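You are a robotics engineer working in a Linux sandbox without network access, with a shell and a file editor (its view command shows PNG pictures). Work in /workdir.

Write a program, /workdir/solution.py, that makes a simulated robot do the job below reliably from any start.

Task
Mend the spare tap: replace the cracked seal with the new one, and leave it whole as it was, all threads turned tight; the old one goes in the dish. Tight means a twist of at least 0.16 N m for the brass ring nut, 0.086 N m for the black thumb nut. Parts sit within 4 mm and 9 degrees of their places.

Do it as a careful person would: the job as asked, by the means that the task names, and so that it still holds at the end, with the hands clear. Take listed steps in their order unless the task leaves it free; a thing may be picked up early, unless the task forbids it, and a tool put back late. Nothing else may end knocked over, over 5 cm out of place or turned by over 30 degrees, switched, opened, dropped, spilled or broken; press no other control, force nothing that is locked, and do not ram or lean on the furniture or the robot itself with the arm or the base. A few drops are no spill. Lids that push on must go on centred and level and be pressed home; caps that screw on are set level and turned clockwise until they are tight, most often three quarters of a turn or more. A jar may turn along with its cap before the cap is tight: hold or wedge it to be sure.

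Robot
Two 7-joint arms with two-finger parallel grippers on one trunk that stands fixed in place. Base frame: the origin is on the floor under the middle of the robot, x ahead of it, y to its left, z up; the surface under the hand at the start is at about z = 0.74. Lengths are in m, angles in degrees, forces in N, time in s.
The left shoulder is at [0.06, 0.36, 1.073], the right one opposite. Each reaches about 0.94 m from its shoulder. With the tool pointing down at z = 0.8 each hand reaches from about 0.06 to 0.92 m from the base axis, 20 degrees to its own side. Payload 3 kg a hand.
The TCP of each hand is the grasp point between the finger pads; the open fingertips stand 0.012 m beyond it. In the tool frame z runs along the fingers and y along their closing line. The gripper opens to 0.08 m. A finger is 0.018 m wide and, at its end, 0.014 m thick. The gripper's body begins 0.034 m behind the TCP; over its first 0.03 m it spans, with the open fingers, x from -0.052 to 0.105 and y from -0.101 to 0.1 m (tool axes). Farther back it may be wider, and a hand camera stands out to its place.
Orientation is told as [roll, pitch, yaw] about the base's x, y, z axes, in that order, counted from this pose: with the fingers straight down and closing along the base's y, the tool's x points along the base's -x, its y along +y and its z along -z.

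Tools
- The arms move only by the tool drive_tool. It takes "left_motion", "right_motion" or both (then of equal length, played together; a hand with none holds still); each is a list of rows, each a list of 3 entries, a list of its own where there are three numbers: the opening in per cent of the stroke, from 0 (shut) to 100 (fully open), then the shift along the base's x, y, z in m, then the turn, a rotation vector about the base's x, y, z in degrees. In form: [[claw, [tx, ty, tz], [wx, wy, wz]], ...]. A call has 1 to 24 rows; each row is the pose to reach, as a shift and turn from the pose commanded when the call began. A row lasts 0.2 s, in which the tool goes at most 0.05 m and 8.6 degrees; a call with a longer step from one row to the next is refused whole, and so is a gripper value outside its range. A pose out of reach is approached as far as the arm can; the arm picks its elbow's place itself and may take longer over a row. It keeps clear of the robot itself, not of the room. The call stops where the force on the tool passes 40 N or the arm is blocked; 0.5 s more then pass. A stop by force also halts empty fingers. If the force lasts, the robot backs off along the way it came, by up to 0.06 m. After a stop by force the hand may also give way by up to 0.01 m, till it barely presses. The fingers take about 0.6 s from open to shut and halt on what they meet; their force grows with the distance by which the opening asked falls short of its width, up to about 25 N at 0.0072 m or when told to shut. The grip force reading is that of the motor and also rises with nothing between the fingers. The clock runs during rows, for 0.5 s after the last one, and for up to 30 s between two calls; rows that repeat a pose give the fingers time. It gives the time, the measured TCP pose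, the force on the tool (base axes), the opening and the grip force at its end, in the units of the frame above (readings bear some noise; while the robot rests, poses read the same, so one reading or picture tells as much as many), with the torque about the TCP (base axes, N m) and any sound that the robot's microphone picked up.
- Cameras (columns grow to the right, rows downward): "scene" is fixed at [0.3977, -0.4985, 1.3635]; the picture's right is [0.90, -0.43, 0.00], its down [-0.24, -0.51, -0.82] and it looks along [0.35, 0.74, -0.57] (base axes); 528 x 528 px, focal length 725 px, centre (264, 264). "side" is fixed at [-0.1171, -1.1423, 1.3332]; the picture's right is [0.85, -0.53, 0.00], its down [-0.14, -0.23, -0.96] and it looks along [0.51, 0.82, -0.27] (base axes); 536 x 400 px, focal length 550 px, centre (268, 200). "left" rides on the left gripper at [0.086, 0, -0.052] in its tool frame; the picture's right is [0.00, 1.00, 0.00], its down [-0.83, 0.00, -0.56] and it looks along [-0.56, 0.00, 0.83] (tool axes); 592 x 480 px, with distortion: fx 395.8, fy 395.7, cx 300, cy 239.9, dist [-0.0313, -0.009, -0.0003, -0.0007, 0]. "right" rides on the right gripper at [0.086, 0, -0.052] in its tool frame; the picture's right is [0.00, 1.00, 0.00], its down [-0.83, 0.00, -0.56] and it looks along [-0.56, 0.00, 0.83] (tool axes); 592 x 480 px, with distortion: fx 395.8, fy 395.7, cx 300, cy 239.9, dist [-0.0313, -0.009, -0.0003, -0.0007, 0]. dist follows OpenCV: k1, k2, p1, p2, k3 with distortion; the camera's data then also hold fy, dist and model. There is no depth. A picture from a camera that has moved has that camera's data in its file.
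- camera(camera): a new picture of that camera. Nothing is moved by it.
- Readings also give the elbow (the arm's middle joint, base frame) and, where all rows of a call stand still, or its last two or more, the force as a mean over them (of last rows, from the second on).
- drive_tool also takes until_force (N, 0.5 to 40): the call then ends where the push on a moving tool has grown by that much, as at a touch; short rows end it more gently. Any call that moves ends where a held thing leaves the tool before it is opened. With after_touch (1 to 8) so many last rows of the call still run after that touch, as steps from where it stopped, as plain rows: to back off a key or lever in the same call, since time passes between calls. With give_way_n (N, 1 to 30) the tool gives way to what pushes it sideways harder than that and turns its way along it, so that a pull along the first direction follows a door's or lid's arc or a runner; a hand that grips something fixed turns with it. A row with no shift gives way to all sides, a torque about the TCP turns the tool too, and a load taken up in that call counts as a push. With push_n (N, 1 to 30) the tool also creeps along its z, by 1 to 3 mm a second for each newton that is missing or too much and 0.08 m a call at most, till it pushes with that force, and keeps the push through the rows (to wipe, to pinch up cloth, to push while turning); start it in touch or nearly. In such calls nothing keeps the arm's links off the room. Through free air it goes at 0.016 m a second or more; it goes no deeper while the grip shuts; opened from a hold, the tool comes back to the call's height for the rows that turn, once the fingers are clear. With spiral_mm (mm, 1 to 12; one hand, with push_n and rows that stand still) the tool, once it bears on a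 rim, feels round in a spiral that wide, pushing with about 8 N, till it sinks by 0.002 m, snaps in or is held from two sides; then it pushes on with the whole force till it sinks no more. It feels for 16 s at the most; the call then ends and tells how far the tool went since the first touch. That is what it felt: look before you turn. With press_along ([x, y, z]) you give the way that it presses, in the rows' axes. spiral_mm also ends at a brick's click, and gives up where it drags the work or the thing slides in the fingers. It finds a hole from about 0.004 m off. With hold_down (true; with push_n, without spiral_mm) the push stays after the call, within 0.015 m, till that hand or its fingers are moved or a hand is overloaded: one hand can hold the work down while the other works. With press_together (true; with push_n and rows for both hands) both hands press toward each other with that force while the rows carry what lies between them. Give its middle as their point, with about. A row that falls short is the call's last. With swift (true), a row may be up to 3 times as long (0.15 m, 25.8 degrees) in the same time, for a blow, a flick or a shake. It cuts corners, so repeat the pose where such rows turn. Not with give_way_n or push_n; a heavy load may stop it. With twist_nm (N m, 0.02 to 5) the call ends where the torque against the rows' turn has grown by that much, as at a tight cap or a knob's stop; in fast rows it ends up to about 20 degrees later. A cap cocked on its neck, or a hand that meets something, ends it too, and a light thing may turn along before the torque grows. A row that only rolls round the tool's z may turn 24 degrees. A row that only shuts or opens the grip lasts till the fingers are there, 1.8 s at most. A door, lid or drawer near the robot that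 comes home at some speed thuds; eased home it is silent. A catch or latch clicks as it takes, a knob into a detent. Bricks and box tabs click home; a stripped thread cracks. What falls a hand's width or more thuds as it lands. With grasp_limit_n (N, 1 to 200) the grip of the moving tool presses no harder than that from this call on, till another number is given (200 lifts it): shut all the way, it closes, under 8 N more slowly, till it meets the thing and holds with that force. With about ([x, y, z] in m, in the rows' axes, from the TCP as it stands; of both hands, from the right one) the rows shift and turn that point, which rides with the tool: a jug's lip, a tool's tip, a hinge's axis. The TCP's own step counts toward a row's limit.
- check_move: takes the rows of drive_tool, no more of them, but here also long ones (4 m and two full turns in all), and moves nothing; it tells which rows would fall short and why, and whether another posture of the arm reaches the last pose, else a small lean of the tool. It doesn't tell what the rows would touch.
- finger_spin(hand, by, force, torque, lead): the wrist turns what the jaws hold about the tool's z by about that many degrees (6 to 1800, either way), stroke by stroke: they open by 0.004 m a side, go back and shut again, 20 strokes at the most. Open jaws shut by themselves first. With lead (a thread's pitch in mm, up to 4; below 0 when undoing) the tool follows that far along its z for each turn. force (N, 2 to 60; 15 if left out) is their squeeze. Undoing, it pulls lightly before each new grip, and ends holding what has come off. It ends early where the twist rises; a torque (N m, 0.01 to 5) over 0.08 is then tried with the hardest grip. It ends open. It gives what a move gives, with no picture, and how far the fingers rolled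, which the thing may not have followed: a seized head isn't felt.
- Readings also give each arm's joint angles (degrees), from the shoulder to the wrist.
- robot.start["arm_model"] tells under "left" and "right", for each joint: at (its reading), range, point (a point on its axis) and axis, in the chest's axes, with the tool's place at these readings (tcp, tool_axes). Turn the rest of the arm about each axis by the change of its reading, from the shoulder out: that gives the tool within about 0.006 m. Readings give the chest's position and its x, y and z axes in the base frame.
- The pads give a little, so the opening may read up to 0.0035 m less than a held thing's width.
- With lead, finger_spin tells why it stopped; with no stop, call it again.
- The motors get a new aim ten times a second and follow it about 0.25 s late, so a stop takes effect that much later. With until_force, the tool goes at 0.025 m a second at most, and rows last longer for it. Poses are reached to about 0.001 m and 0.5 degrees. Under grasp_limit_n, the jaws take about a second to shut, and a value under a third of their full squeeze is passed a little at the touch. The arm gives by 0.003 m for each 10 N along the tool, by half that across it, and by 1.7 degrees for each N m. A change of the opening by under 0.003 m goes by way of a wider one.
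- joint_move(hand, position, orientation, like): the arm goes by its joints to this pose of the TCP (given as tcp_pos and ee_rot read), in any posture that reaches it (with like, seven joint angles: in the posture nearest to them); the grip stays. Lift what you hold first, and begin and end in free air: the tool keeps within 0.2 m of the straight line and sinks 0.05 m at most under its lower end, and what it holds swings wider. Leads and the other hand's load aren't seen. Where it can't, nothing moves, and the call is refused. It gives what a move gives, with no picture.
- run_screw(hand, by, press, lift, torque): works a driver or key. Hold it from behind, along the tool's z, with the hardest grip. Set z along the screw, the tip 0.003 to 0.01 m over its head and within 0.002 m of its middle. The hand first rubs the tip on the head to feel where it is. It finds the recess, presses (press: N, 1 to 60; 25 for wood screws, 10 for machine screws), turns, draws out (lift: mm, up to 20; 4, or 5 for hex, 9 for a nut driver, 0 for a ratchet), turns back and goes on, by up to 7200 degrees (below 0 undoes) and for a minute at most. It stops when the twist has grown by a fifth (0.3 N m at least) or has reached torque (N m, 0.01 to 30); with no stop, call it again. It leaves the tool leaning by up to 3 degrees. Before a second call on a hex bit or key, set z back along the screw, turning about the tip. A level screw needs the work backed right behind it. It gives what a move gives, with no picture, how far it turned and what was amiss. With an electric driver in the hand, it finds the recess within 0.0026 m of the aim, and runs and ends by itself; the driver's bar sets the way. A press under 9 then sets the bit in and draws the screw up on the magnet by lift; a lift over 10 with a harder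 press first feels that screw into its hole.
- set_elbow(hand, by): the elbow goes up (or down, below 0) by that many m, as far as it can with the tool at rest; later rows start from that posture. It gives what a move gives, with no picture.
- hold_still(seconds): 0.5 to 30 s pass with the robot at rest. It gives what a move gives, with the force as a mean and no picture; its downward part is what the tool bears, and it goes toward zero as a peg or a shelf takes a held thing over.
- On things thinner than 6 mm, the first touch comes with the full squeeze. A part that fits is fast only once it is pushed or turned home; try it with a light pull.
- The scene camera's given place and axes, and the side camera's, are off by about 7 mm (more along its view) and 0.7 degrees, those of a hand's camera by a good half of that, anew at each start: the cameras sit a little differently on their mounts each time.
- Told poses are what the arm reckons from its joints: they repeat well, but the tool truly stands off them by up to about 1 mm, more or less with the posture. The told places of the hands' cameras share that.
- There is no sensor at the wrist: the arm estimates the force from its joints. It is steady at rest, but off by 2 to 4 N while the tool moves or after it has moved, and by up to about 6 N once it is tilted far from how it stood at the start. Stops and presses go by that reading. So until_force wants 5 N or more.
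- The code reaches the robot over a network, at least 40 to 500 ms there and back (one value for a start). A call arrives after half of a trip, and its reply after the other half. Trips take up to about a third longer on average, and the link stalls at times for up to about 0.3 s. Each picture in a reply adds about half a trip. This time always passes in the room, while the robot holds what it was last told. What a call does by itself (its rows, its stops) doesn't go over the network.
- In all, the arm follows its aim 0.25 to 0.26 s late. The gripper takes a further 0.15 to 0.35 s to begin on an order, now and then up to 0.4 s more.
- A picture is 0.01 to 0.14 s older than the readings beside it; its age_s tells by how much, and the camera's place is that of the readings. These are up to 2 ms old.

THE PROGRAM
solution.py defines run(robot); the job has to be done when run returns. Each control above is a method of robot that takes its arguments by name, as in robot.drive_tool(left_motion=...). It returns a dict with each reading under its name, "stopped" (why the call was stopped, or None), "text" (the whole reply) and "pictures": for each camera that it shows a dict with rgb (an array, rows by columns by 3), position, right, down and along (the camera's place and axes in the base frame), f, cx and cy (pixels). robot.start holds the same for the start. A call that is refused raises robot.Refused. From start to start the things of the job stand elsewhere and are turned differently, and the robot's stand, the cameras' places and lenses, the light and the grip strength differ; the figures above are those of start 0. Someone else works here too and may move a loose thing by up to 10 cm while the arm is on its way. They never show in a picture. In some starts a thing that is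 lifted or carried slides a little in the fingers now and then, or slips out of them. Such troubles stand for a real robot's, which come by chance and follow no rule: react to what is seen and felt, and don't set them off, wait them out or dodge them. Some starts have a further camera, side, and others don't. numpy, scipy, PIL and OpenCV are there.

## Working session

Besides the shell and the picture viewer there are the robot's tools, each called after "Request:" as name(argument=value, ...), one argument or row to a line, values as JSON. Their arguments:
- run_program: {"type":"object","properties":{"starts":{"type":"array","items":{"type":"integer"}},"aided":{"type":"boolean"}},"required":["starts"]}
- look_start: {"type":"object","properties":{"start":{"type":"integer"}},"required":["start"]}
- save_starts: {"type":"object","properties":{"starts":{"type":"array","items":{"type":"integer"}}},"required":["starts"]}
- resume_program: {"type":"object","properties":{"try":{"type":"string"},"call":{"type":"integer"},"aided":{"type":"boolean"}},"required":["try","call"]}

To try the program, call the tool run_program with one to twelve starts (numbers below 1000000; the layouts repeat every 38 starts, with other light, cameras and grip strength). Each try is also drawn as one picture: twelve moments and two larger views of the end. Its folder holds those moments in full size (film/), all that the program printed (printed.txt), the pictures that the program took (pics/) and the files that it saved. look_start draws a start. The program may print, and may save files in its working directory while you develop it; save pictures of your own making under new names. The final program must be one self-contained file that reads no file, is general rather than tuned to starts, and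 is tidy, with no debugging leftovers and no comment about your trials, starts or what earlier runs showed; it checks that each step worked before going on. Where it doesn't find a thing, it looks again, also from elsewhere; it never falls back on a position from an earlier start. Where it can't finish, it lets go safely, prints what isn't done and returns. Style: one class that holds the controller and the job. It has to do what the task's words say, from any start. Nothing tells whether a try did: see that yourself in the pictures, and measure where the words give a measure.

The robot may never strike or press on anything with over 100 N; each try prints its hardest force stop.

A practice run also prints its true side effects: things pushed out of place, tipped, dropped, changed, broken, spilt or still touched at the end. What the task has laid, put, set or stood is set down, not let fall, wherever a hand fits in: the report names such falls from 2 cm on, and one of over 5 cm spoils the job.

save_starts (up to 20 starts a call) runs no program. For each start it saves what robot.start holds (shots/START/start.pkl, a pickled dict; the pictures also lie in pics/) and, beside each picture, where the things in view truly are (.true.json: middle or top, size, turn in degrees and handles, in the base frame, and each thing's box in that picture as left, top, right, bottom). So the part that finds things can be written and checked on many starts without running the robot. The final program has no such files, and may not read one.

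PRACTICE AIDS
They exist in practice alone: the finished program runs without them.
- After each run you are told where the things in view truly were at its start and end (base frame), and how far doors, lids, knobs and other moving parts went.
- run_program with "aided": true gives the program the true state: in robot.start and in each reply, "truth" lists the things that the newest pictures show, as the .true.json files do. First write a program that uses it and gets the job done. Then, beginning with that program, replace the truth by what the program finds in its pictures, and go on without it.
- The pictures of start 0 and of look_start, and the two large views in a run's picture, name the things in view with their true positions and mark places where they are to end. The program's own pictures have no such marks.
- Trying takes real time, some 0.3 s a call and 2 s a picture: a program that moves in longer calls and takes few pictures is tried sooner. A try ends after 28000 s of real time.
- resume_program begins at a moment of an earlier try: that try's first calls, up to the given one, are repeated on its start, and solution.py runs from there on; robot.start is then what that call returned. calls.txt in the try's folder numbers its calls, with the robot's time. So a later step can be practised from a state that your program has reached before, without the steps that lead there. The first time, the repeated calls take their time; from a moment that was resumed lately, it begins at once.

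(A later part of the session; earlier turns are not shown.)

```bash
cd /workdir && cat mk.sh && wc -l src/*.py && cat src/a_geom.py
```

```text
#!/bin/bash
cd /workdir
cat src/a_geom.py src/b_models.py src/c_job.py > core.py
if [ "$1" = final ]; then cp core.py solution.py; else cat core.py src/z_dev.py $1 > solution.py; fi
python3 -m pyflakes core.py 2>/dev/null; python3 -c "import core"
  332 src/a_geom.py
  115 src/b_models.py
  807 src/c_job.py
   15 src/y_exp.py
    5 src/y_survey.py
   63 src/z_dev.py
 1337 total
"""Mends the spare tap: takes it apart, swaps the seal and builds it up again.

The left hand does the work and finds everything with its own camera, by fitting edge models of
the parts to the pictures. A pose is a 4 x 4 matrix in the base frame. Hand poses have z up the
wrist and the camera on the -x side, so that the identity is "fingers straight down".
"""
from types import SimpleNamespace

import cv2
import numpy as np
from scipy.spatial import cKDTree
from scipy.spatial.transform import Rotation

MM = 0.001
UP = np.array([0.0, 0.0, 1.0])


# ---------------------------------------------------------------- poses

def pose(position=(0, 0, 0), yaw=0.0, lean=0.0):
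    matrix = np.eye(4)
    matrix[:3, :3] = Rotation.from_euler("yz", [lean, yaw], degrees=True).as_matrix()
    matrix[:3, 3] = position
    return matrix


def nudged(matrix, step):
    """The pose shifted by step[:3] (m) and turned about its origin by step[3:] (rad)."""
    result = matrix.copy()
    result[:3, 3] += step[:3]
    result[:3, :3] = cv2.Rodrigues(np.asarray(step[3:], float))[0] @ matrix[:3, :3]
    return result


def raised(matrix, by):
    return nudged(matrix, [0, 0, by, 0, 0, 0])


def placed(matrix, points):
    return np.asarray(points, float) @ matrix[:3, :3].T + matrix[:3, 3]


def yaw_of(matrix):
    """The turn about the vertical, counted within the span that the left wrist can roll through."""
    return wrapped(np.degrees(np.arctan2(-matrix[0, 1], matrix[1, 1])) + 50) - 50


def tilt_of(matrix):
    return np.degrees(np.arccos(np.clip(matrix[2, 2], -1, 1)))


def heading(degrees):
    angle = np.radians(degrees)
    return np.stack([np.cos(angle), np.sin(angle), np.zeros_like(angle)], -1)


def wrapped(degrees, period=360.0):
    return (degrees + period / 2) % period - period / 2


def unit(vectors):
    return vectors / (np.linalg.norm(vectors, axis=-1, keepdims=True) + 1e-12)


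def rotation_between(start, end):
    return Rotation.from_matrix(end[:3, :3] @ start[:3, :3].T).as_rotvec(degrees=True)


def gap(first, second):
    """Distance (mm) and angle (degrees) between two poses."""
    return np.linalg.norm(first[:3, 3] - second[:3, 3]) / MM, np.linalg.norm(rotation_between(first, second))


def course(start, end, stride=0.04, swing=8.0):
    """Poses from start to end, at most stride (m) and swing (degrees) apart."""
    ends = np.array([[*p[:3, 3], yaw_of(p), *rotation_between(pose(), pose(yaw=-yaw_of(p)) @ p)] for p in (start, end)])
    change = ends[1] - ends[0]
    count = int(max(np.linalg.norm(change[:3]) / stride, np.linalg.norm(change[3:]) / swing)) + 1
    return [pose(row[:3], row[3]) @ nudged(pose(), [0, 0, 0, *np.radians(row[4:])])
            for row in np.linspace(*ends, count + 1)[1:]]


# ---------------------------------------------------------------- edge models
# A model has one row per edge point: place, tangent, the normals of the two faces that meet
# there, and whether the edge is sharp (else it shows only as an outline). Sizes are in mm.

def circle(radius, height, x=0.0, y=0.0, count=48):
    return radius * heading(np.arange(count) * 360.0 / count) + [x, y, height]


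def polygon(corners, height, spacing=2.5):
    corners = np.array([(x, y, height) for x, y in corners], float)
    sides = zip(corners, np.roll(corners, -1, 0))
    return np.vstack([np.linspace(a, b, max(1, round(np.linalg.norm(b - a) / spacing)), endpoint=False)
                      for a, b in sides])


def rectangle(length, width, height, x=0.0, corner=0.0, spacing=2.5):
    turns = np.linspace(0, 90, 4) if corner else [0]
    corners = [(x + sx * (length / 2 - corner), sy * (width / 2 - corner)) + corner * heading(start + turn)[:2]
               for start, sx, sy in ((0, 1, 1), (90, -1, 1), (180, -1, -1), (270, 1, -1)) for turn in turns]
    return polygon(corners, height, spacing)


def loft(*loops, rims=True):
    """Edges of the surface through anticlockwise loops, given up the outside and in over the top."""
    loops = np.array(loops) * MM
    along = np.roll(loops, -1, 1) - loops
    middle = loops + along / 2
    faces = unit(np.cross(along[:-1] + along[1:], np.diff(middle, axis=0)))
    top, sharp = np.tile(UP, (loops.shape[1], 1)), np.ones((loops.shape[1], 1))
    bore = len(faces) and loops[-1, 0, 2] < loops[-2, 0, 2]
    beside = [faces[0] if len(faces) else top, *faces, faces[-1] if bore else top]
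    rows = [np.hstack([middle[k], unit(along[k]), beside[k], beside[k + 1], sharp])
            for k in range(len(loops) if rims else 0)]
    for lower, upper, face in zip(loops, loops[1:], faces):
        before = np.roll(face, 1, 0)
        crease = np.sum(face * before, 1, keepdims=True) < 0.75
        count = int(np.linalg.norm(upper[0] - lower[0]) / (2.5 * MM))
        rows += [np.hstack([lower + (upper - lower) * (k + 0.5) / count, unit(upper - lower), face, before, crease])
                 for k in range(count)]
    return np.vstack(rows)


def lathe(*profile):
    return loft(*[circle(radius, height) for radius, height in profile])


def pipe(radius, *course):
    """Outline of a pipe whose middle runs through these (x, z) points."""
    rows = []
    for a, b in zip(course, course[1:]):
        a, b = np.array([a[0], 0.0, a[1]]), np.array([b[0], 0.0, b[1]])
        section = circle(radius, 0, count=32) @ np.array([np.cross([0, 1, 0], unit(b - a)), [0, 1, 0], unit(b - a)])
        rows.append(loft(a + section, b + section, rims=False))
    return np.vstack(rows)


def visible(model, where, eye):
    """Places and tangents of the model's edges that face an eye."""
    sight = (eye - where[:3, 3]) @ where[:3, :3] - model[:, :3]
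    first, second = (np.sum(sight * model[:, k:k + 3], 1) > 0 for k in (6, 9))
    shown = model[np.where(model[:, 12] > 0, first | second, first ^ second)]
    return shown[:, :3], shown[:, 3:6]


# ---------------------------------------------------------------- pictures

def make_view(picture):
    """A picture with its camera and the gradients of its brightness and colour."""
    told = np.eye(4)
    told[:3, :3] = Rotation.from_matrix(np.array([picture[k] for k in ("right", "down", "along")]).T).as_matrix()
    told[:3, 3] = picture["position"]
    logs = np.log(cv2.GaussianBlur(picture["rgb"].astype(np.float32), (0, 0), 0.8) + 16)
    colour = logs @ np.float32([[0.33, 0.5, 0.25], [0.34, 0, -0.5], [0.33, -0.5, 0.25]])
    slopes = np.dstack([cv2.Scharr(colour, -1, 1, 0), cv2.Scharr(colour, -1, 0, 1)]) / 32
    grain = float(np.percentile(np.linalg.norm(slopes, axis=2), 25))
    return SimpleNamespace(told=told, camera=told, colour=colour, slopes=slopes, faint=max(0.008, 2.5 * grain),
                           focal=np.array([picture["f"], picture.get("fy", picture["f"])]),
                           centre=np.array([picture["cx"], picture["cy"]]),
                           lens=picture.get("dist", np.zeros(5)), clear=np.ones(colour.shape[:2], np.float32))


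def project(view, points, camera=None):
    camera = view.camera if camera is None else camera
    local = (points - camera[:3, 3]) @ camera[:3, :3]
    x, y = np.moveaxis(np.clip(local[..., :2] / np.maximum(local[..., 2:], 1e-6), -1.2, 1.2), -1, 0)
    k1, k2, p1, p2, k3 = view.lens
    r = x * x + y * y
    gain = 1 + r * (k1 + r * (k2 + r * k3))
    bent = [x * gain + 2 * p1 * x * y + p2 * (r + 2 * x * x), y * gain + p1 * (r + 2 * y * y) + 2 * p2 * x * y]
    return np.stack(bent, -1) * view.focal + view.centre


def sample(image, pixels):
    pixels = np.asarray(pixels, np.float32)
    if image.ndim == 3 and image.shape[2] > 4:
        return np.concatenate([sample(np.ascontiguousarray(half), pixels) for half in np.dsplit(image, 2)], -1)
    if pixels.ndim == 2:
        return sample(image, pixels[None])[0]
    return cv2.remap(image, pixels[..., 0], pixels[..., 1], cv2.INTER_LINEAR)


def crossings(view, pixels, normals, reach):
    """Strength and offset of the picture's edges that cross each normal within reach pixels."""
    offsets = np.arange(-reach - 1, reach + 2, dtype=float)
    line = pixels[:, None] + offsets[:, None] * normals[:, None]
    slopes = sample(view.slopes, line)
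    nx, ny = normals[:, :1, None], normals[:, 1:, None]
    across = np.linalg.norm(slopes[..., :3] * nx + slopes[..., 3:] * ny, axis=2)
    along = np.linalg.norm(slopes[..., 3:] * nx - slopes[..., :3] * ny, axis=2)
    before, here, after = across[:, :-2], across[:, 1:-1], across[:, 2:]
    peak = (here > before) & (here >= after)
    strength = peak * here ** 2 / (here ** 2 + view.faint ** 2 + 9 * along[:, 1:-1] ** 2)
    shift = np.clip(0.5 * (after - before) / np.maximum(2 * here - before - after, 1e-9), -0.5, 0.5)
    return strength * sample(view.clear, line[:, 1:-1]), offsets[1:-1] + shift


def align(views, model, state, spread, search=True):
    """Fit a model to the views' edges; gives the unknowns and the share of edges that are met.

    state(unknowns) gives the model's pose and each view's camera. The unknowns start at zero and
    are expected within their spread.
    """
    spread, found = np.asarray(spread, float), np.zeros(len(spread))
    random = np.random.default_rng(0)
    for stage, blur in enumerate((2.0, 1.5, 1.0, 0.8)):
        states = [state(found + step) for step in np.vstack([0 * spread, np.diag(spread * 0.01)])]
        lines, in_view = [], 0.0
        for k, view in enumerate(views):
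            where, camera = states[0][0], states[0][1][k]
            points, tangents = visible(model, where, camera[:3, 3])
            pixels = project(view, placed(where, points), camera)
            inside = sample(view.clear, pixels) > 0.99
            in_view = max(in_view, inside.mean())
            if inside.sum() >= 8:
                points, tangents, pixels = points[inside], tangents[inside], pixels[inside]
                ahead = project(view, placed(where, points + tangents * 1e-4), camera)
                normals = unit(ahead - pixels) @ [[0, 1], [-1, 0]]
                moves = [np.sum((project(view, placed(w, points), c[k]) - pixels) * normals, 1) for w, c in states[1:]]
                lines.append((view, pixels, normals, np.array(moves).T * 100))
        if not lines:
            return found, 0.0
        jacobian = np.vstack([line[3] for line in lines])
        wide = search and stage < 2
        scale = (1.0, 0.3)[stage] if wide else 0.0
        reach = int(np.clip(2.2 * scale * np.percentile(np.linalg.norm(jacobian, axis=1), 90), 5, 45))
        strength, offset = (np.vstack(part) for part in zip(*[crossings(*line[:3], reach) for line in lines]))
        prior = found / spread
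        guesses = np.zeros((1, len(spread)))
        if wide:
            guesses = best_guesses(strength, jacobian, prior, scale, blur, random)
        step, share, _ = max((settle(strength, offset, jacobian, prior, guess, blur) for guess in guesses),
                             key=lambda result: result[2])
        found = found + step * spread
    return found, share * min(1.0, in_view / 0.7)


def best_guesses(strength, jacobian, prior, scale, blur, random):
    """A few promising steps, from random trials that close in on the best ones."""
    reach = strength.shape[1] // 2
    offsets = np.arange(-reach, reach + 1)
    table = np.max(strength[:, None, :] * np.exp(-0.5 * ((offsets[:, None] - offsets) / blur) ** 2), axis=2)
    rows = np.arange(len(table))
    whiten = np.linalg.cholesky(np.linalg.inv(jacobian.T @ jacobian / len(table) / (2 * blur) ** 2
                                              + np.eye(len(prior)) / (0.5 * scale) ** 2))

    def worth(steps):
        columns = np.clip(np.rint(steps @ jacobian.T).astype(int) + reach, 0, 2 * reach)
        return table[rows, columns].mean(1) - 0.004 * np.sum((steps + prior) ** 2, 1)

    steps = random.normal(size=(1500, len(prior))) * scale * random.uniform(0.2, 1.0, (1500, 1))
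    steps = steps[np.argsort(-worth(steps))[:24]]
    for size in (1.0, 0.7, 0.5):
        trials = steps[:, None] + random.normal(size=(len(steps), 24, len(prior))) @ whiten.T * size
        trials[:, 0] = steps
        steps = trials[np.arange(len(steps)), worth(trials.reshape(-1, len(prior))).reshape(len(steps), -1).argmax(1)]
    return steps[np.argsort(-worth(steps))[:5]]


def settle(strength, offset, jacobian, prior, step, blur):
    """Robust least squares from a step to the nearest edges."""
    for _ in range(8):
        pull = strength * np.exp(-0.5 * ((offset - (jacobian @ step)[:, None]) / blur) ** 2)
        weight = pull.max(1)
        target = np.sum(pull ** 2 * offset, 1) / (np.sum(pull ** 2, 1) + 1e-12)
        weighted = jacobian.T * weight / (2 * blur) ** 2
        step = np.linalg.solve(weighted @ jacobian + np.eye(len(step)), weighted @ target - prior)
    return step, weight.mean(), weight.mean() - 0.004 * np.sum((step + prior) ** 2)


def fit(views, model, guess, spread, search=True):
    """The model's pose near a guess; spread is in mm and degrees for the six freedoms."""
    spread = np.r_[np.array(spread[:3]) * MM, np.radians(spread[3:])]
    free = np.eye(6)[:, spread > 0]
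    cameras = [view.camera for view in views]
    found, share = align(views, model, lambda x: (nudged(guess, free @ x), cameras), spread[spread > 0], search)
    return nudged(guess, free @ found), share


def best(fits):
    return max(fits, key=lambda result: result[1])


def scan(view, model, centre, radius, yaws, count):
    """Likely poses of a model that stands upright within radius of centre, best first."""
    cell = 1.25 * MM
    level = model[(np.abs(model[:, 5]) < 0.1) & (model[:, 12] > 0) & (np.maximum(model[:, 8], model[:, 11]) > 0.9)]
    level = level[level[:, 2] > level[:, 2].max() - 3.5 * MM]
    height = level[:, 2].mean()
    half = int(np.abs(level[:, :2]).max() * 1.42 / cell) + 2
    steps = np.arange(-half - int(radius / cell), half + int(radius / cell) + 1) * cell
    grid = np.stack([*np.meshgrid(steps, steps, indexing="ij"), np.full((len(steps),) * 2, height)], -1) + centre
    pixels = project(view, grid)
    flat = sample(cv2.GaussianBlur(view.colour, (0, 0), 0.7), pixels)
    gx, gy = cv2.Scharr(flat, -1, 0, 1) / 32, cv2.Scharr(flat, -1, 1, 0) / 32
    gain = cv2.erode(sample(view.clear, pixels), np.ones((5, 5))) / (np.sum(gx * gx + gy * gy, 2) + 4 * view.faint ** 2)
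    field = [np.sum(gy * gy - gx * gx, 2) * gain, np.sum(-2 * gx * gy, 2) * gain]
    scores, turns = np.full(gain.shape, -1.0), np.zeros(gain.shape)
    for yaw in yaws:
        cells = tuple(np.rint(placed(pose(yaw=yaw), level[:, :3])[:, :2] / cell).astype(int).T + half)
        doubled = 2 * (np.arctan2(level[:, 4], level[:, 3]) + np.radians(yaw))
        score = 0
        for channel, weights in zip(field, (np.cos(doubled), np.sin(doubled))):
            kernel = np.zeros((2 * half + 1,) * 2, np.float32)
            np.add.at(kernel, cells, weights / len(level))
            score = score + cv2.filter2D(channel, -1, kernel, borderType=cv2.BORDER_CONSTANT)
        turns[score > scores] = yaw
        scores = np.maximum(scores, score)
    scores[np.linalg.norm(grid[..., :2] - centre[:2], axis=2) > radius] = -1
    peaks = np.argwhere((scores == cv2.dilate(scores, np.ones((7, 7)))) & (scores > 0.15))
    peaks = peaks[np.argsort(-scores[tuple(peaks.T)])[:count]]
    return [pose(grid[i, j] - height * UP, turns[i, j]) for i, j in peaks]


def table_spot(view, height):
    """Where the middle of the picture meets a level surface."""
    eye, along = view.camera[:3, 3], view.camera[:3, 2]
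    return eye + along * (height - eye[2]) / along[2]


def bare_table(view, grey):
    """Mask of the picture's largest smooth patch that has the table's hue."""
    smooth = cv2.GaussianBlur(view.colour, (0, 0), 1.5)
    slope = np.linalg.norm(np.dstack([cv2.Scharr(smooth, -1, 1, 0), cv2.Scharr(smooth, -1, 0, 1)]), axis=2) / 32
    plain = (slope < 0.022) & (np.linalg.norm(smooth[..., 1:] - grey, axis=2) < 0.075) & (view.clear > 0)
    return largest_patch(cv2.morphologyEx(plain.astype(np.uint8), cv2.MORPH_OPEN, np.ones((5, 5)))).astype(np.float32)


def largest_patch(mask):
    _, labels, sizes, _ = cv2.connectedComponentsWithStats(mask, connectivity=4)
    return mask * (labels == np.argmax(np.r_[0, sizes[1:, cv2.CC_STAT_AREA]]))
```

```bash
cd /workdir && cat src/b_models.py
```

```text
# ---------------------------------------------------------------- the tap, its parts and the hand

PLATE = np.vstack([loft(rectangle(99.4, 129.4, 0.5, spacing=4), rectangle(99.4, 129.4, 15.3, spacing=4))]
                  + [loft(circle(3.9, 17, x, y, 16)) for x in (-38, 38) for y in (-53, 53)])
POST = np.vstack([lathe((18, 96.3), (16, 98.3)), lathe((13.2, 98.5), (13.2, 105.7), (11.2, 107.7)),
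                  lathe((8.7, 107.7), (8.7, 112))])
DISH_RIM = rectangle(99.4, 84.4, 20, corner=12, spacing=4)
DISH = loft(DISH_RIM * [0.945, 0.935, 0.075], DISH_RIM, DISH_RIM * [0.945, 0.935, 1.1])
SEAL = lathe((25, 0), (25, 9), (20.8, 9), (19.6, 7.7), (19.6, 1.2))
TUBE = pipe(8.1, (26, 23), (45, 23), (90, 57), (125, 57), (140, 45), (140, 18))
SPOUT = np.vstack([lathe((25, 0), (25, 45.5), (24.5, 46), (20.8, 46), (19.6, 44.8), (19.6, 1.2)), TUBE])
HEXAGON = 26 * heading(np.arange(6) * 60.0)[:, :2]
RING = np.vstack([loft(polygon(HEXAGON, 0), polygon(HEXAGON, 12)), lathe((18, 12), (18, 0))])
DOME = np.vstack([lathe((23.7, 0), (23.7, 7.7)), lathe((13.5, 12.5), (13.5, 1)),
                  loft(circle(23.7, 7.7), circle(22, 10.3), circle(19, 12.3), rims=False)])
LEVER = np.vstack([loft(rectangle(68, 15.7, 2.3, x=47.7), rectangle(68, 15.7, 7, x=47.7)),
                   loft(rectangle(65.5, 11.6, 9, x=46.7))])
HANDLE = np.vstack([lathe((14.3, 0), (14.3, 11), (13.6, 12)), loft(rectangle(9.7, 9.7, 12, spacing=1.5)), LEVER])
THUMB = lathe((10.5, 0.3), (10.5, 12.5), (9, 14))

# A seal sits too deep on the post for an upright hand, so the hand leans beside the post.
LEAN_YAW = 120.0


def grip(place, width, yaw=0.0, lean=0.0, spare=16.0):
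    """A way to hold a part: the hand's pose in its frame, the widths held and open, and a round part's usual turn."""
    return SimpleNamespace(hand=pose(np.array(place) * MM, yaw, lean), width=width * MM, open=(width + spare) * MM,
                           stance=LEAN_YAW if lean > 35 else LEAN_YAW - 180)


def thing(model, turn, **details):
    """A thing that looks the same after a turn by so many degrees (0: after any turn).

    Parts of the tap have, in mm above the table: seat, the height of their underside when home;
    mouth, the heights between which they find their way onto the post; rest, how far they slide down.
    grips[0] is the grip for work on the tap, the others serve to shift a part on the table.
    """
    return SimpleNamespace(model=model, turn=turn, **details)


SEAL_GRIPS = [grip((5, 0, 16), 48.7, lean=50), grip((0, 0, 14), 48.7),
              grip((0, 0, 16.5), 48.7, lean=22), grip((0, 0, 16.5), 48.7, lean=-18)]
RIM_GRIP = grip((0, 21.5, 14), 7.0, spare=9)
THINGS = {
    "plate": thing(PLATE, 180),
    "dish": thing(DISH, 180),
    "old seal": thing(SEAL, 0, seat=31, mouth=(88, 82.5), rest=31, grips=SEAL_GRIPS),
    "new seal": thing(SEAL, 0, seat=31, mouth=(88, 82.5), rest=31, grips=SEAL_GRIPS),
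    "spout": thing(SPOUT, 360, seat=40, mouth=(88, 82), rest=40,
                   grips=[grip((55, 0, 32), 16.8, spare=22), grip((55, 0, 32), 16.8, yaw=180, spare=22)]),
    "ring nut": thing(RING, 60, seat=86, mouth=(100, 94.5), rest=95, grips=[grip((0, 0, 14), 44.5, spare=22)],
                      pitch=1.5, twist=0.3),
    "dome": thing(DOME, 0, seat=98, mouth=(108, 102), rest=98, grips=[grip((0, 0, 14), 46.2)]),
    "handle": thing(HANDLE, 360, seat=112, mouth=(124.5, 118), rest=112.5,
                    grips=[grip((0, 0, 14), 27.2, yaw=180), grip((0, 0, 14), 27.2)]),
    "thumb nut": thing(THUMB, 0, seat=124, mouth=(135, 129.5), rest=130, grips=[grip((0, 0, 14.5), 20.0)],
                       pitch=1.0, twist=0.16),
}
# The coloured things: the way in which their colour differs from the table's, and points that show it.
HUES = {"plate": ((1, 0), circle(42, 16)), "dish": ((0.8, 0.6), DISH_RIM * [0.9, 0.9, 0.5]),
        "new seal": ((-1, 0), np.vstack([circle(22.8, 9), circle(22.8, 5)]))}
STACK = ["thumb nut", "handle", "dome", "ring nut", "spout"]
NUTS = ("thumb nut", "ring nut")
STUD_TOP = 133.5 * MM
THUMB_TOP = 138 * MM
FINGERTIP = 12 * MM


def block(xs, ys, zs):
    """Points on the faces of a box, given by its bounds in mm."""
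    axes = [np.linspace(low, high, int((high - low) / 9) + 2) for low, high in (xs, ys, zs)]
    points = np.stack(np.meshgrid(*axes), -1).reshape(-1, 3)
    return points[((points == points.min(0)) | (points == points.max(0))).any(1)] * MM


HAND_BODY = np.vstack([block((-20, 20), (-101, 101), (34, 70)), block((-32, 32), (-101, 101), (70, 110)),
                       block((20, 52), (-45, 45), (44, 110)), block((-106, -20), (-24, 24), (48, 90)),
                       block((-45, 45), (-45, 45), (110, 190))])
FINGER = np.vstack([block((-9, 9), (0, 14), (-12, 6)), block((-10, 10), (4, 26), (6, 20)),
                    block((-12, 12), (10, 38), (20, 34))])


def fingers(opening):
    return [(FINGER + [0, opening / 2, 0]) * [1, side, 1] for side in (1, -1)]


def hand_points(opening):
    return np.vstack([HAND_BODY, *fingers(opening)])


# ---------------------------------------------------------------- room on the bench

CELL = 3 * MM
MAP_CORNER = np.array([0.0, -0.6])
MAP_SIZE = 500


def cells(points):
    indices = np.clip(((points[..., :2] - MAP_CORNER) / CELL).astype(int), 0, MAP_SIZE - 1)
    return indices[..., 0], indices[..., 1]


def relief(points):
    """Height maps of the points, grown by one to seven cells."""
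    heights = np.full((MAP_SIZE, MAP_SIZE), -9, np.float32)
    np.maximum.at(heights, cells(points), points[:, 2])
    discs = [cv2.getStructuringElement(cv2.MORPH_ELLIPSE, (2 * k + 1,) * 2) for k in range(1, 8)]
    return np.dstack([cv2.dilate(heights, disc) + (k + 1) * CELL for k, disc in enumerate(discs)])


def room(maps, points):
    """How far a body of points keeps clear of a relief; takes many bodies at once."""
    return (points[..., 2:].astype(np.float32) > maps[cells(points)]).all(-2).sum(-1) * CELL
```

```bash
cd /workdir && sed -n 1,420p src/c_job.py
```

```text
# ---------------------------------------------------------------- the controller and the job

TABLE_HEIGHT = 0.74
SHOULDER = np.array([0.06, 0.36, 1.073])
WRIST_HEIGHT = 0.207
WRIST_OFFSET = 0.088
REACH = 0.711
LEEWAY = 0.42
STROKE = 0.08
TOUCH = 7.0
PLAIN_TWIST = 0.5
HOVER = 0.075
CLEAR = 0.155
TRAVEL = 0.2
ATTEMPTS = 5
# Hand places (from the tap's foot) and yaws from which the camera sees the bench.
LOOKOUTS = [((-0.17, -0.10, 0.26), 0), ((-0.19, 0.09, 0.29), 0), ((-0.17, 0.28, 0.26), 0),
            ((-0.05, 0.26, 0.25), 0), ((-0.09, 0.22, 0.25), -90), ((-0.09, -0.07, 0.25), -90),
            ((-0.09, 0.0, 0.25), -180)]


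class TapMender:
    def __init__(self, robot):
        self.robot = robot
        self.reading = robot.start
        self.aim = self.hand()
        self.claw = 100.0
        self.mount = pose()
        self.grey = None
        self.tap = None
        self.home = {}
        self.first_seen = {}
        self.mounted = {}
        self.lying = {}
        self.held = None
        self.grasp = None
        self.hold = None
        self.clutter = np.zeros((0, 3))
        self.bench = None
        self.reserved = {}

    # ------------------------------------------------------------ moving

    def hand(self):
        measured = pose(self.reading["left_tcp_pos"])
        measured[:3, :3] = Rotation.from_euler("xyz", self.reading["left_ee_rot"], degrees=True).as_matrix()
        return measured

    def width(self):
        return self.reading["left_grip_width"]

    def drive(self, poses, **options):
        """Run through the poses; gives the reason if the arm stopped on the way."""
        for first in range(0, len(poses), 24):
            batch = poses[first:first + 24]
            rows = [[self.claw, (p[:3, 3] - self.aim[:3, 3]).tolist(), rotation_between(self.aim, p).tolist()]
                    for p in batch]
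            self.reading = self.robot.drive_tool(left_motion=rows, **options)
            self.aim = batch[-1]
            if self.reading["stopped"]:
                measured = self.hand()
                nearest = min(batch, key=lambda p: sum(gap(p, measured)))
                self.aim = raised(nearest, measured[2, 3] - nearest[2, 3])
                if gap(self.aim, measured)[0] > 3 or "measured one" in self.reading["stopped"]:
                    self.aim = measured
                break
        self.check_hold()
        return self.reading["stopped"]

    def check_hold(self):
        if self.held and self.width() < 0.4 * self.hold.width:
            name, self.lying[self.held] = self.held, self.held_pose()
            self.held = None
            raise RuntimeError(f"the {name} slipped out of the fingers")

    def move(self, *targets):
        """Go through free air, and let the measured pose correct the reckoning of the aim."""
        stops = [self.aim, *targets]
        stopped = self.drive([p for a, b in zip(stops, stops[1:]) for p in course(a, b)] + [targets[-1]])
        measured = self.hand()
        distance, angle = gap(self.aim, measured)
        if stopped or distance > 8 or angle > 5:
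            self.aim = measured
            raise RuntimeError(f"the hand did not get there: {stopped or 'out of reach'}")
        share = 1.0 if distance > 1.2 or angle > 0.8 else 0.3
        error = np.r_[measured[:3, 3] - self.aim[:3, 3], np.radians(rotation_between(self.aim, measured))]
        self.aim = nudged(self.aim, share * error)

    def feel(self, target, stride=4 * MM):
        """Go slowly, and stop at a touch; tells whether there was one."""
        return bool(self.drive(course(self.aim, target, stride), until_force=TOUCH))

    def travel(self, target):
        """Go up, over and down, as low as the things on the bench allow."""
        obstacles = self.obstacles()
        body = hand_points(self.width())
        if self.held:
            body = np.vstack([body, placed(np.linalg.inv(self.grasp), THINGS[self.held].model[:, :3])])
        lowest = max(self.aim[2, 3], target[2, 3])
        highest = max(lowest, self.tap[2, 3] + TRAVEL)
        for level in (lowest, highest):
            stops = [raised(p, level - p[2, 3]) for p in (self.aim, target)]
            if (tilt_of(self.aim) > 35) != (tilt_of(target) > 35):
                stops = [raised(p, highest - p[2, 3]) for p in (self.aim, target)]
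                stops.insert(1, pose([*(self.tap[:2, 3] + [-0.12, 0.05]), highest], 40))
                break
            if all(room(obstacles, placed(p, body)) > 14 * MM for p in course(*stops, 0.01)):
                break
        self.move(*stops, target)

    def set_opening(self, opening):
        self.claw = float(np.clip(100 * opening / STROKE, 0, 100))
        self.drive([self.aim])

    def close_on(self, name, hold, where):
        """Shut the fingers on a part that is at this pose."""
        self.claw = 0.0
        self.drive([self.aim], grasp_limit_n=200)
        if not 0.9 * hold.width - 2 * MM < self.width() < 1.13 * hold.width + 2 * MM:
            width = self.width()
            self.set_opening(max(hold.open, width + 8 * MM))
            raise RuntimeError(f"the fingers shut at {width / MM:.0f} mm, not on the {name}")
        self.held, self.hold = name, hold
        self.grasp = np.linalg.inv(where) @ self.hand()
        self.lying.pop(name, None)
        self.mounted.pop(name, None)

    def let_go(self):
        """Open the fingers; gives the pose at which the part is left."""
        where, self.held = self.held_pose(), None
        self.set_opening(self.hold.open)
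        return where

    def held_pose(self):
        return self.hand() @ np.linalg.inv(self.grasp)

    def move_right_hand_aside(self):
        way = np.array([0.45, -0.42, 1.12]) - self.reading["right_tcp_pos"]
        count = int(np.linalg.norm(way) / 0.04) + 1
        rows = [[100, (way * (k + 1) / count).tolist(), [0, 0, 0]] for k in range(count)]
        self.reading = self.robot.drive_tool(right_motion=rows)

    # ------------------------------------------------------------ seeing

    def look(self):
        reply = self.robot.camera(camera="left")
        self.reading = {**self.reading, **reply}
        self.check_hold()
        view = make_view(reply["pictures"]["left"])
        view.camera = view.told @ self.mount
        if not self.held:
            for finger in fingers(self.width()):
                outline = cv2.convexHull(project(view, placed(self.hand(), finger)).astype(np.int32))
                cv2.fillConvexPoly(view.clear, outline, 0)
            view.clear = cv2.erode(view.clear, np.ones((9, 9)))
        return view

    def has_hue(self, view, name, where):
        """Whether a coloured thing shows its own colour here; any other must not show the new seal's."""
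        if name not in HUES:
            return not self.has_hue(view, "new seal", where)
        hue, points = HUES[name]
        tints = sample(view.colour, project(view, placed(where, points * MM)))[:, 1:] - self.grey
        return np.mean((tints @ hue > 0.08) & (unit(tints) @ hue > 0.8)) > 0.35

    @staticmethod
    def match(view, name, guess, spread):
        """A thing's best fit near a guess, and its score; a hexagon is tried at several turns."""
        spec = THINGS[name]
        spread = (*spread[:5], spread[5] * bool(spec.turn))
        yaws = (0, 15, -15, 30) if spec.turn == 60 else (0,)
        return best([fit([view], spec.model, guess @ pose(yaw=yaw), spread) for yaw in yaws])

    def spot(self, view, name, centre, radius):
        """Poses and scores of what looks like this thing on the table near centre, best first."""
        spec = THINGS[name]
        yaws = np.arange(0, max(spec.turn, 1), 4)
        found = [fit([view], spec.model, guess, (1.5, 1.5, 0.7, 0, 0, 2 * bool(spec.turn)))
                 for guess in scan(view, spec.model, centre, radius, yaws, 6)]
        found = [(where, score) for where, score in found if score > 0.25 and self.has_hue(view, name, where)]
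        return sorted(found, key=lambda result: -result[1])

    def confirm(self, view, name, guess):
        """The pose of a thing that lies on the table near the guess, or None."""
        centre = np.r_[guess[:2, 3], self.tap[2, 3]]
        where, score = self.match(view, name, pose(centre, yaw_of(guess)), (3, 3, 0.7, 0, 0, 4))
        if score > 0.33 and self.has_hue(view, name, where):
            return where
        return next((where for where, score in self.spot(view, name, centre, 0.12)
                     if score > 0.33 and not self.taken(name, where)), None)

    def taken(self, name, where):
        """Whether another thing is known to be at this place."""
        others = [other for key, other in {**self.lying, "tap": self.tap}.items() if key not in (name, "dish")]
        return name not in HUES and any(np.linalg.norm(other[:2, 3] - where[:2, 3]) < 0.02 for other in others)

    def lookouts(self):
        return [pose(self.tap[:3, 3] + place, yaw) for place, yaw in LOOKOUTS]

    def search(self, name):
        """Look for a thing all over the bench, beginning near where it last was."""
        last = self.lying.pop(name, self.tap)
        for lookout in sorted(self.lookouts(), key=lambda p: gap(p @ pose((0.11, 0, -0.25)), last)[0]):
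            self.travel(lookout)
            view = self.look()
            found = self.spot(view, name, table_spot(view, self.tap[2, 3]), 0.24)
            for guess in [where for where, _ in found if not self.taken(name, where)][:2]:
                where = self.inspect(name, guess)
                if where is not None:
                    self.lying[name] = where
                    return
        raise RuntimeError(f"the {name} is nowhere to be seen")

    def inspect(self, name, guess):
        """Take a close look at a place; gives the thing's pose there, or None."""
        outward = np.degrees(np.arctan2(*(guess[:2, 3] - SHOULDER[:2])[::-1]))
        for back in np.arange(0.02, 0.12, 0.02):
            lookout = pose([*guess[:2, 3], self.tap[2, 3] + CLEAR + 0.015], outward) @ pose((-back, 0, 0))
            if self.reachable(lookout):
                self.travel(lookout)
                return self.confirm(self.look(), name, guess)
        return None

    def locate(self, name):
        """Make sure of where a loose thing lies now."""
        where = self.inspect(name, self.lying[name]) if name in self.lying else None
        if where is None:
            self.search(name)
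        else:
            self.lying[name] = where
        return self.lying[name]

    def measure_grasp(self, view):
        """Find out how the part sits in the fingers, as it may have slid."""
        near, near_score = self.match(view, self.held, self.held_pose(), (1.2, 1.2, 0.7, 0.6, 0.6, 1.5))
        far, _ = self.match(view, self.held, self.held_pose(), (3, 3, 3, 5, 5, 5))
        far, far_score = self.match(view, self.held, far, (1, 1, 1, 2, 2, 2))
        where, score = (far, far_score) if far_score > near_score + 0.04 else (near, near_score)
        if score > 0.2:
            self.grasp = np.linalg.inv(where) @ self.hand()
        return score > 0.2

    def on_post(self, view, name):
        """The pose of a part that is on the post, or None."""
        where, score = self.match(view, name, self.mounted.get(name, self.home[name]), (0.7, 0.7, 2, 2, 2, 5))
        return where if score > 0.2 else None

    # ------------------------------------------------------------ survey

    def find_plate(self):
        for x, y in ((0.58, 0.2), (0.52, 0.0), (0.55, 0.4), (0.4, 0.2), (0.68, 0.2)):
            self.move(pose((x, y, TABLE_HEIGHT + 0.31)))
            view = self.look()
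            self.grey = np.median(view.colour[100:240, 150:450, 1:], (0, 1))
            centre = table_spot(view, TABLE_HEIGHT)
            found = [fit([view], PLATE, guess, (2, 2, 4, 0, 0, 2))
                     for guess in scan(view, PLATE, centre, 0.25, np.arange(-90, 90, 3), 6)]
            found = [result for result in found if result[1] > 0.33 and self.has_hue(view, "plate", result[0])]
            if found:
                where, _ = best(found)
                self.tap = pose([*where[:2, 3], TABLE_HEIGHT], yaw_of(where))
                return
        raise RuntimeError("the tap is nowhere to be seen")

    def calibrate(self, views, model, doubt):
        """Fit the tap's place and the camera's seat on the hand to the views together."""
        spread = np.r_[np.full(3, 3 * MM * doubt), np.radians([0.5 * doubt] * 3),
                       4 * MM * doubt, 4 * MM * doubt, 0.1 * MM, np.radians([0.2, 0.2, 1])]

        def state(x):
            return nudged(self.tap, x[6:]), [view.told @ nudged(self.mount, x[:6]) for view in views]

        found, score = align(views, model, state, spread)
        self.tap, self.mount = nudged(self.tap, found[6:]), nudged(self.mount, found[:6])
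        for view in views:
            view.camera = view.told @ self.mount
        return score

    def survey(self):
        """Find the tap, learn how its parts stand, and map the bench."""
        self.find_plate()
        wide = []
        for lookout in self.lookouts():
            self.move(lookout)
            wide.append(self.look())
        whole = np.vstack([PLATE, THUMB + np.r_[0, 0, THINGS["thumb nut"].seat * MM, np.zeros(10)]])
        self.calibrate(wide, PLATE, 1.0)
        self.calibrate(wide, whole, 0.7)
        close = []
        for yaw in (-180, -90, 0, 60):
            self.move(pose(self.tap[:3, 3] + (THUMB_TOP + 0.03) * UP, yaw))
            close.append(self.look())
        self.calibrate(wide + close, whole, 0.5)
        self.touch_tap()
        if self.calibrate(wide[:2] + wide[-2:] + close, whole, 0.4) < 0.35:
            raise RuntimeError("the pictures of the tap do not agree")
        self.tap = pose([*placed(self.tap, [0, 0, 0.11])[:2], self.tap[2, 3]], yaw_of(self.tap))
        for name in STACK + ["old seal", "new seal"]:
            self.home[name] = pose(self.tap[:3, 3] + THINGS[name].seat * MM * UP)
        for name, model in (("handle", LEVER), ("spout", TUBE)):
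            fits = [fit(wide[:2] + wide[-2:], model, self.home[name] @ pose(yaw=yaw), (0, 0, 0, 0, 0, 4))
                    for yaw in range(0, 360, 12)]
            self.home[name], _ = best(fits)
        self.mounted = {name: self.home[name] for name in STACK + ["old seal"]}
        for name in ("dish", "new seal"):
            found = [result for view in wide[:3] for result in self.spot(view, name, table_spot(view, self.tap[2, 3]), 0.24)]
            if found:
                self.lying[name], _ = best(found)
            else:
                self.search(name)
        self.map_bench(wide)

    def touch_tap(self):
        """Take the tap's height from a touch on the thumb nut."""
        top = pose(placed(self.tap, [0, 0, THUMB_TOP + FINGERTIP]), yaw_of(self.aim))
        self.set_opening(0)
        self.move(raised(top, 8 * MM))
        if not self.feel(raised(top, -10 * MM), 2 * MM):
            raise RuntimeError("the top of the tap is not where it was seen")
        error = self.hand()[2, 3] - top[2, 3]
        self.tap = raised(self.tap, error)
        self.move(raised(top, 0.02))
        self.set_opening(STROKE)

    def map_bench(self, views):
        """Note where the table is bare, and take everything else on it as an obstacle."""
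        cell = 0.01
        steps = [np.arange(-0.32, 0.12, cell), np.arange(-0.36, 0.46, cell), np.arange(0, 0.17, 2 * cell)]
        grid = np.stack(np.meshgrid(*steps, indexing="ij"), -1) + self.tap[:3, 3]
        free = np.zeros(grid.shape[:3], bool)
        for view in views:
            pixels = project(view, grid).reshape(len(grid), -1, 2)
            free |= sample(bare_table(view, self.grey), pixels).reshape(free.shape) > 0.99
        ground = grid[:, :, 0]
        known = [placed(where, THINGS[name].model[:, :3]) for name, where in {**self.lying, "plate": self.tap}.items()]
        bare = free[:, :, 0].astype(np.uint8)
        for points in known:
            outline = cv2.convexHull(points[:, :2].astype(np.float32))
            bare |= np.array([[cv2.pointPolygonTest(outline, tuple(p[:2]), True) > -0.012 for p in row] for row in ground])
        bare = largest_patch(cv2.morphologyEx(bare, cv2.MORPH_CLOSE, np.ones((3, 3))))
        table = cv2.fillConvexPoly(np.zeros_like(bare), cv2.convexHull(cv2.findNonZero(bare)), 1)
        table = cv2.erode(table, np.ones((7, 7)))
        crowded = (bare == 0) & ((table > 0) | (ground[..., 0] > self.tap[0, 3]))
        self.clutter = grid[crowded[:, :, None] & ~free]
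        margin = cv2.distanceTransform(np.pad(bare, 1), cv2.DIST_L2, 5)[1:-1, 1:-1] * cell
        self.bench = ground[(margin > 0.045) & (ground[..., 1] < self.tap[1, 3] + 0.33)]

    # ------------------------------------------------------------ planning

    def obstacles(self, *ignored):
        things = {**self.lying, **self.mounted, "plate": self.tap}
        points = [placed(where, THINGS[name].model[:, :3]) for name, where in things.items() if name not in ignored]
        post = [circle(radius, height) for radius, height in ((28, 30), (19, 98), (13, 108), (6, 122), (3, 134))]
        return relief(np.vstack([*points, placed(self.tap, np.vstack(post) * MM), self.clutter]))

    def reachable(self, hand):
        """Whether the arm gets there, with its wrist still over the surveyed part of the bench."""
        shoulder = placed(np.linalg.inv(hand), SHOULDER)
        if placed(hand, WRIST_HEIGHT * UP)[1] > self.tap[1, 3] + LEEWAY:
            return False
        if np.hypot(np.hypot(*shoulder[:2]) - WRIST_OFFSET, shoulder[2] - WRIST_HEIGHT) > REACH:
            return False
        if tilt_of(hand) > 35:
            return abs(yaw_of(hand) - LEAN_YAW) < 8
        outward = np.degrees(np.arctan2(*(hand[:2, 3] - SHOULDER[:2])[::-1]))
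        return -195 < yaw_of(hand) - outward < 85

    @staticmethod
    def stances(name, where):
        """The level poses that describe a thing at this place equally well."""
        turn = THINGS[name].turn
        return [pose(where[:3, 3], yaw_of(where) * bool(turn) + yaw) for yaw in range(0, 360, turn or 15)]

    def choose_grasp(self, name, holds):
        """The best way to take a part off the table, as its stance and a grip; None if the hand fits nowhere."""
        obstacles = self.obstacles(name)
        options = []
        for hold in holds:
            body = hand_points(hold.open)
            for stance in self.stances(name, self.lying[name]):
                hand = stance @ hold.hand
                spare = room(obstacles, placed(hand, body))
                if spare and self.reachable(hand):
                    options.append(((stance, hold), spare / MM - 0.02 * abs(yaw_of(hand)) - 0.1 * tilt_of(hand)))
        return best(options)[0] if options else None

    def choose_place(self, name, grasp, hold, next_hold=None):
        """A roomy pose near the tap for a part that is held like this, from which it can be taken again."""
        obstacles = self.obstacles(name)
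        owner = "seal" if name.endswith("seal") else name
        flip = np.array([1, 1, -1])
        booked = [space for key, space in self.reserved.items() if key != owner]
        booked = relief(np.vstack([self.tap[:3, 3], *booked]) * flip)
        outline = THINGS[name].model[::3, :3]
        usual = yaw_of(self.work_stance(name, self.home[name], grasp, 0) @ grasp)
        yaws = sorted(range(0, 360, 20), key=lambda yaw: abs(yaw_of(pose(yaw=yaw) @ grasp) - usual))[:11]
        if tilt_of(grasp) > 35:
            yaws = [LEAN_YAW - yaw_of(grasp)]
        bench, options = cKDTree(self.bench), []
        for rank, yaw in enumerate(yaws):
            part = placed(pose(yaw=yaw), outline)
            hands = [(pose(yaw=yaw) @ grasp, hold)]
            if next_hold:
                hands.append((pose(yaw=yaw if THINGS[name].turn else next_hold.stance) @ next_hold.hand, next_hold))
            places = self.bench[bench.query(self.bench + part.mean(0) * [1, 1, 0])[0] < 0.01]
            spare = np.minimum(room(obstacles, part + places[:, None]), room(booked, (part + places[:, None]) * flip))
            for hand, used in hands:
                places, spare = places[spare > CELL], spare[spare > CELL]
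                spare = np.minimum(spare, room(obstacles, placed(hand, hand_points(used.open)) + places[:, None]))
            worth = spare - 0.02 * np.linalg.norm(places - self.tap[:3, 3], axis=1) - 0.2 * MM * rank
            options += [(worth[k], places[k], yaw, hands) for k in np.flatnonzero(spare > CELL)]
        for _, place, yaw, hands in sorted(options, key=lambda option: -option[0]):
            if all(self.reachable(pose(place) @ hand) for hand, _ in hands):
                return pose(place, yaw)
        raise RuntimeError(f"there is no free place for the {name}")

    def reserve_places(self):
        """Keep room for the hand at the dish and the new seal, and for the two steps that need the most."""
```

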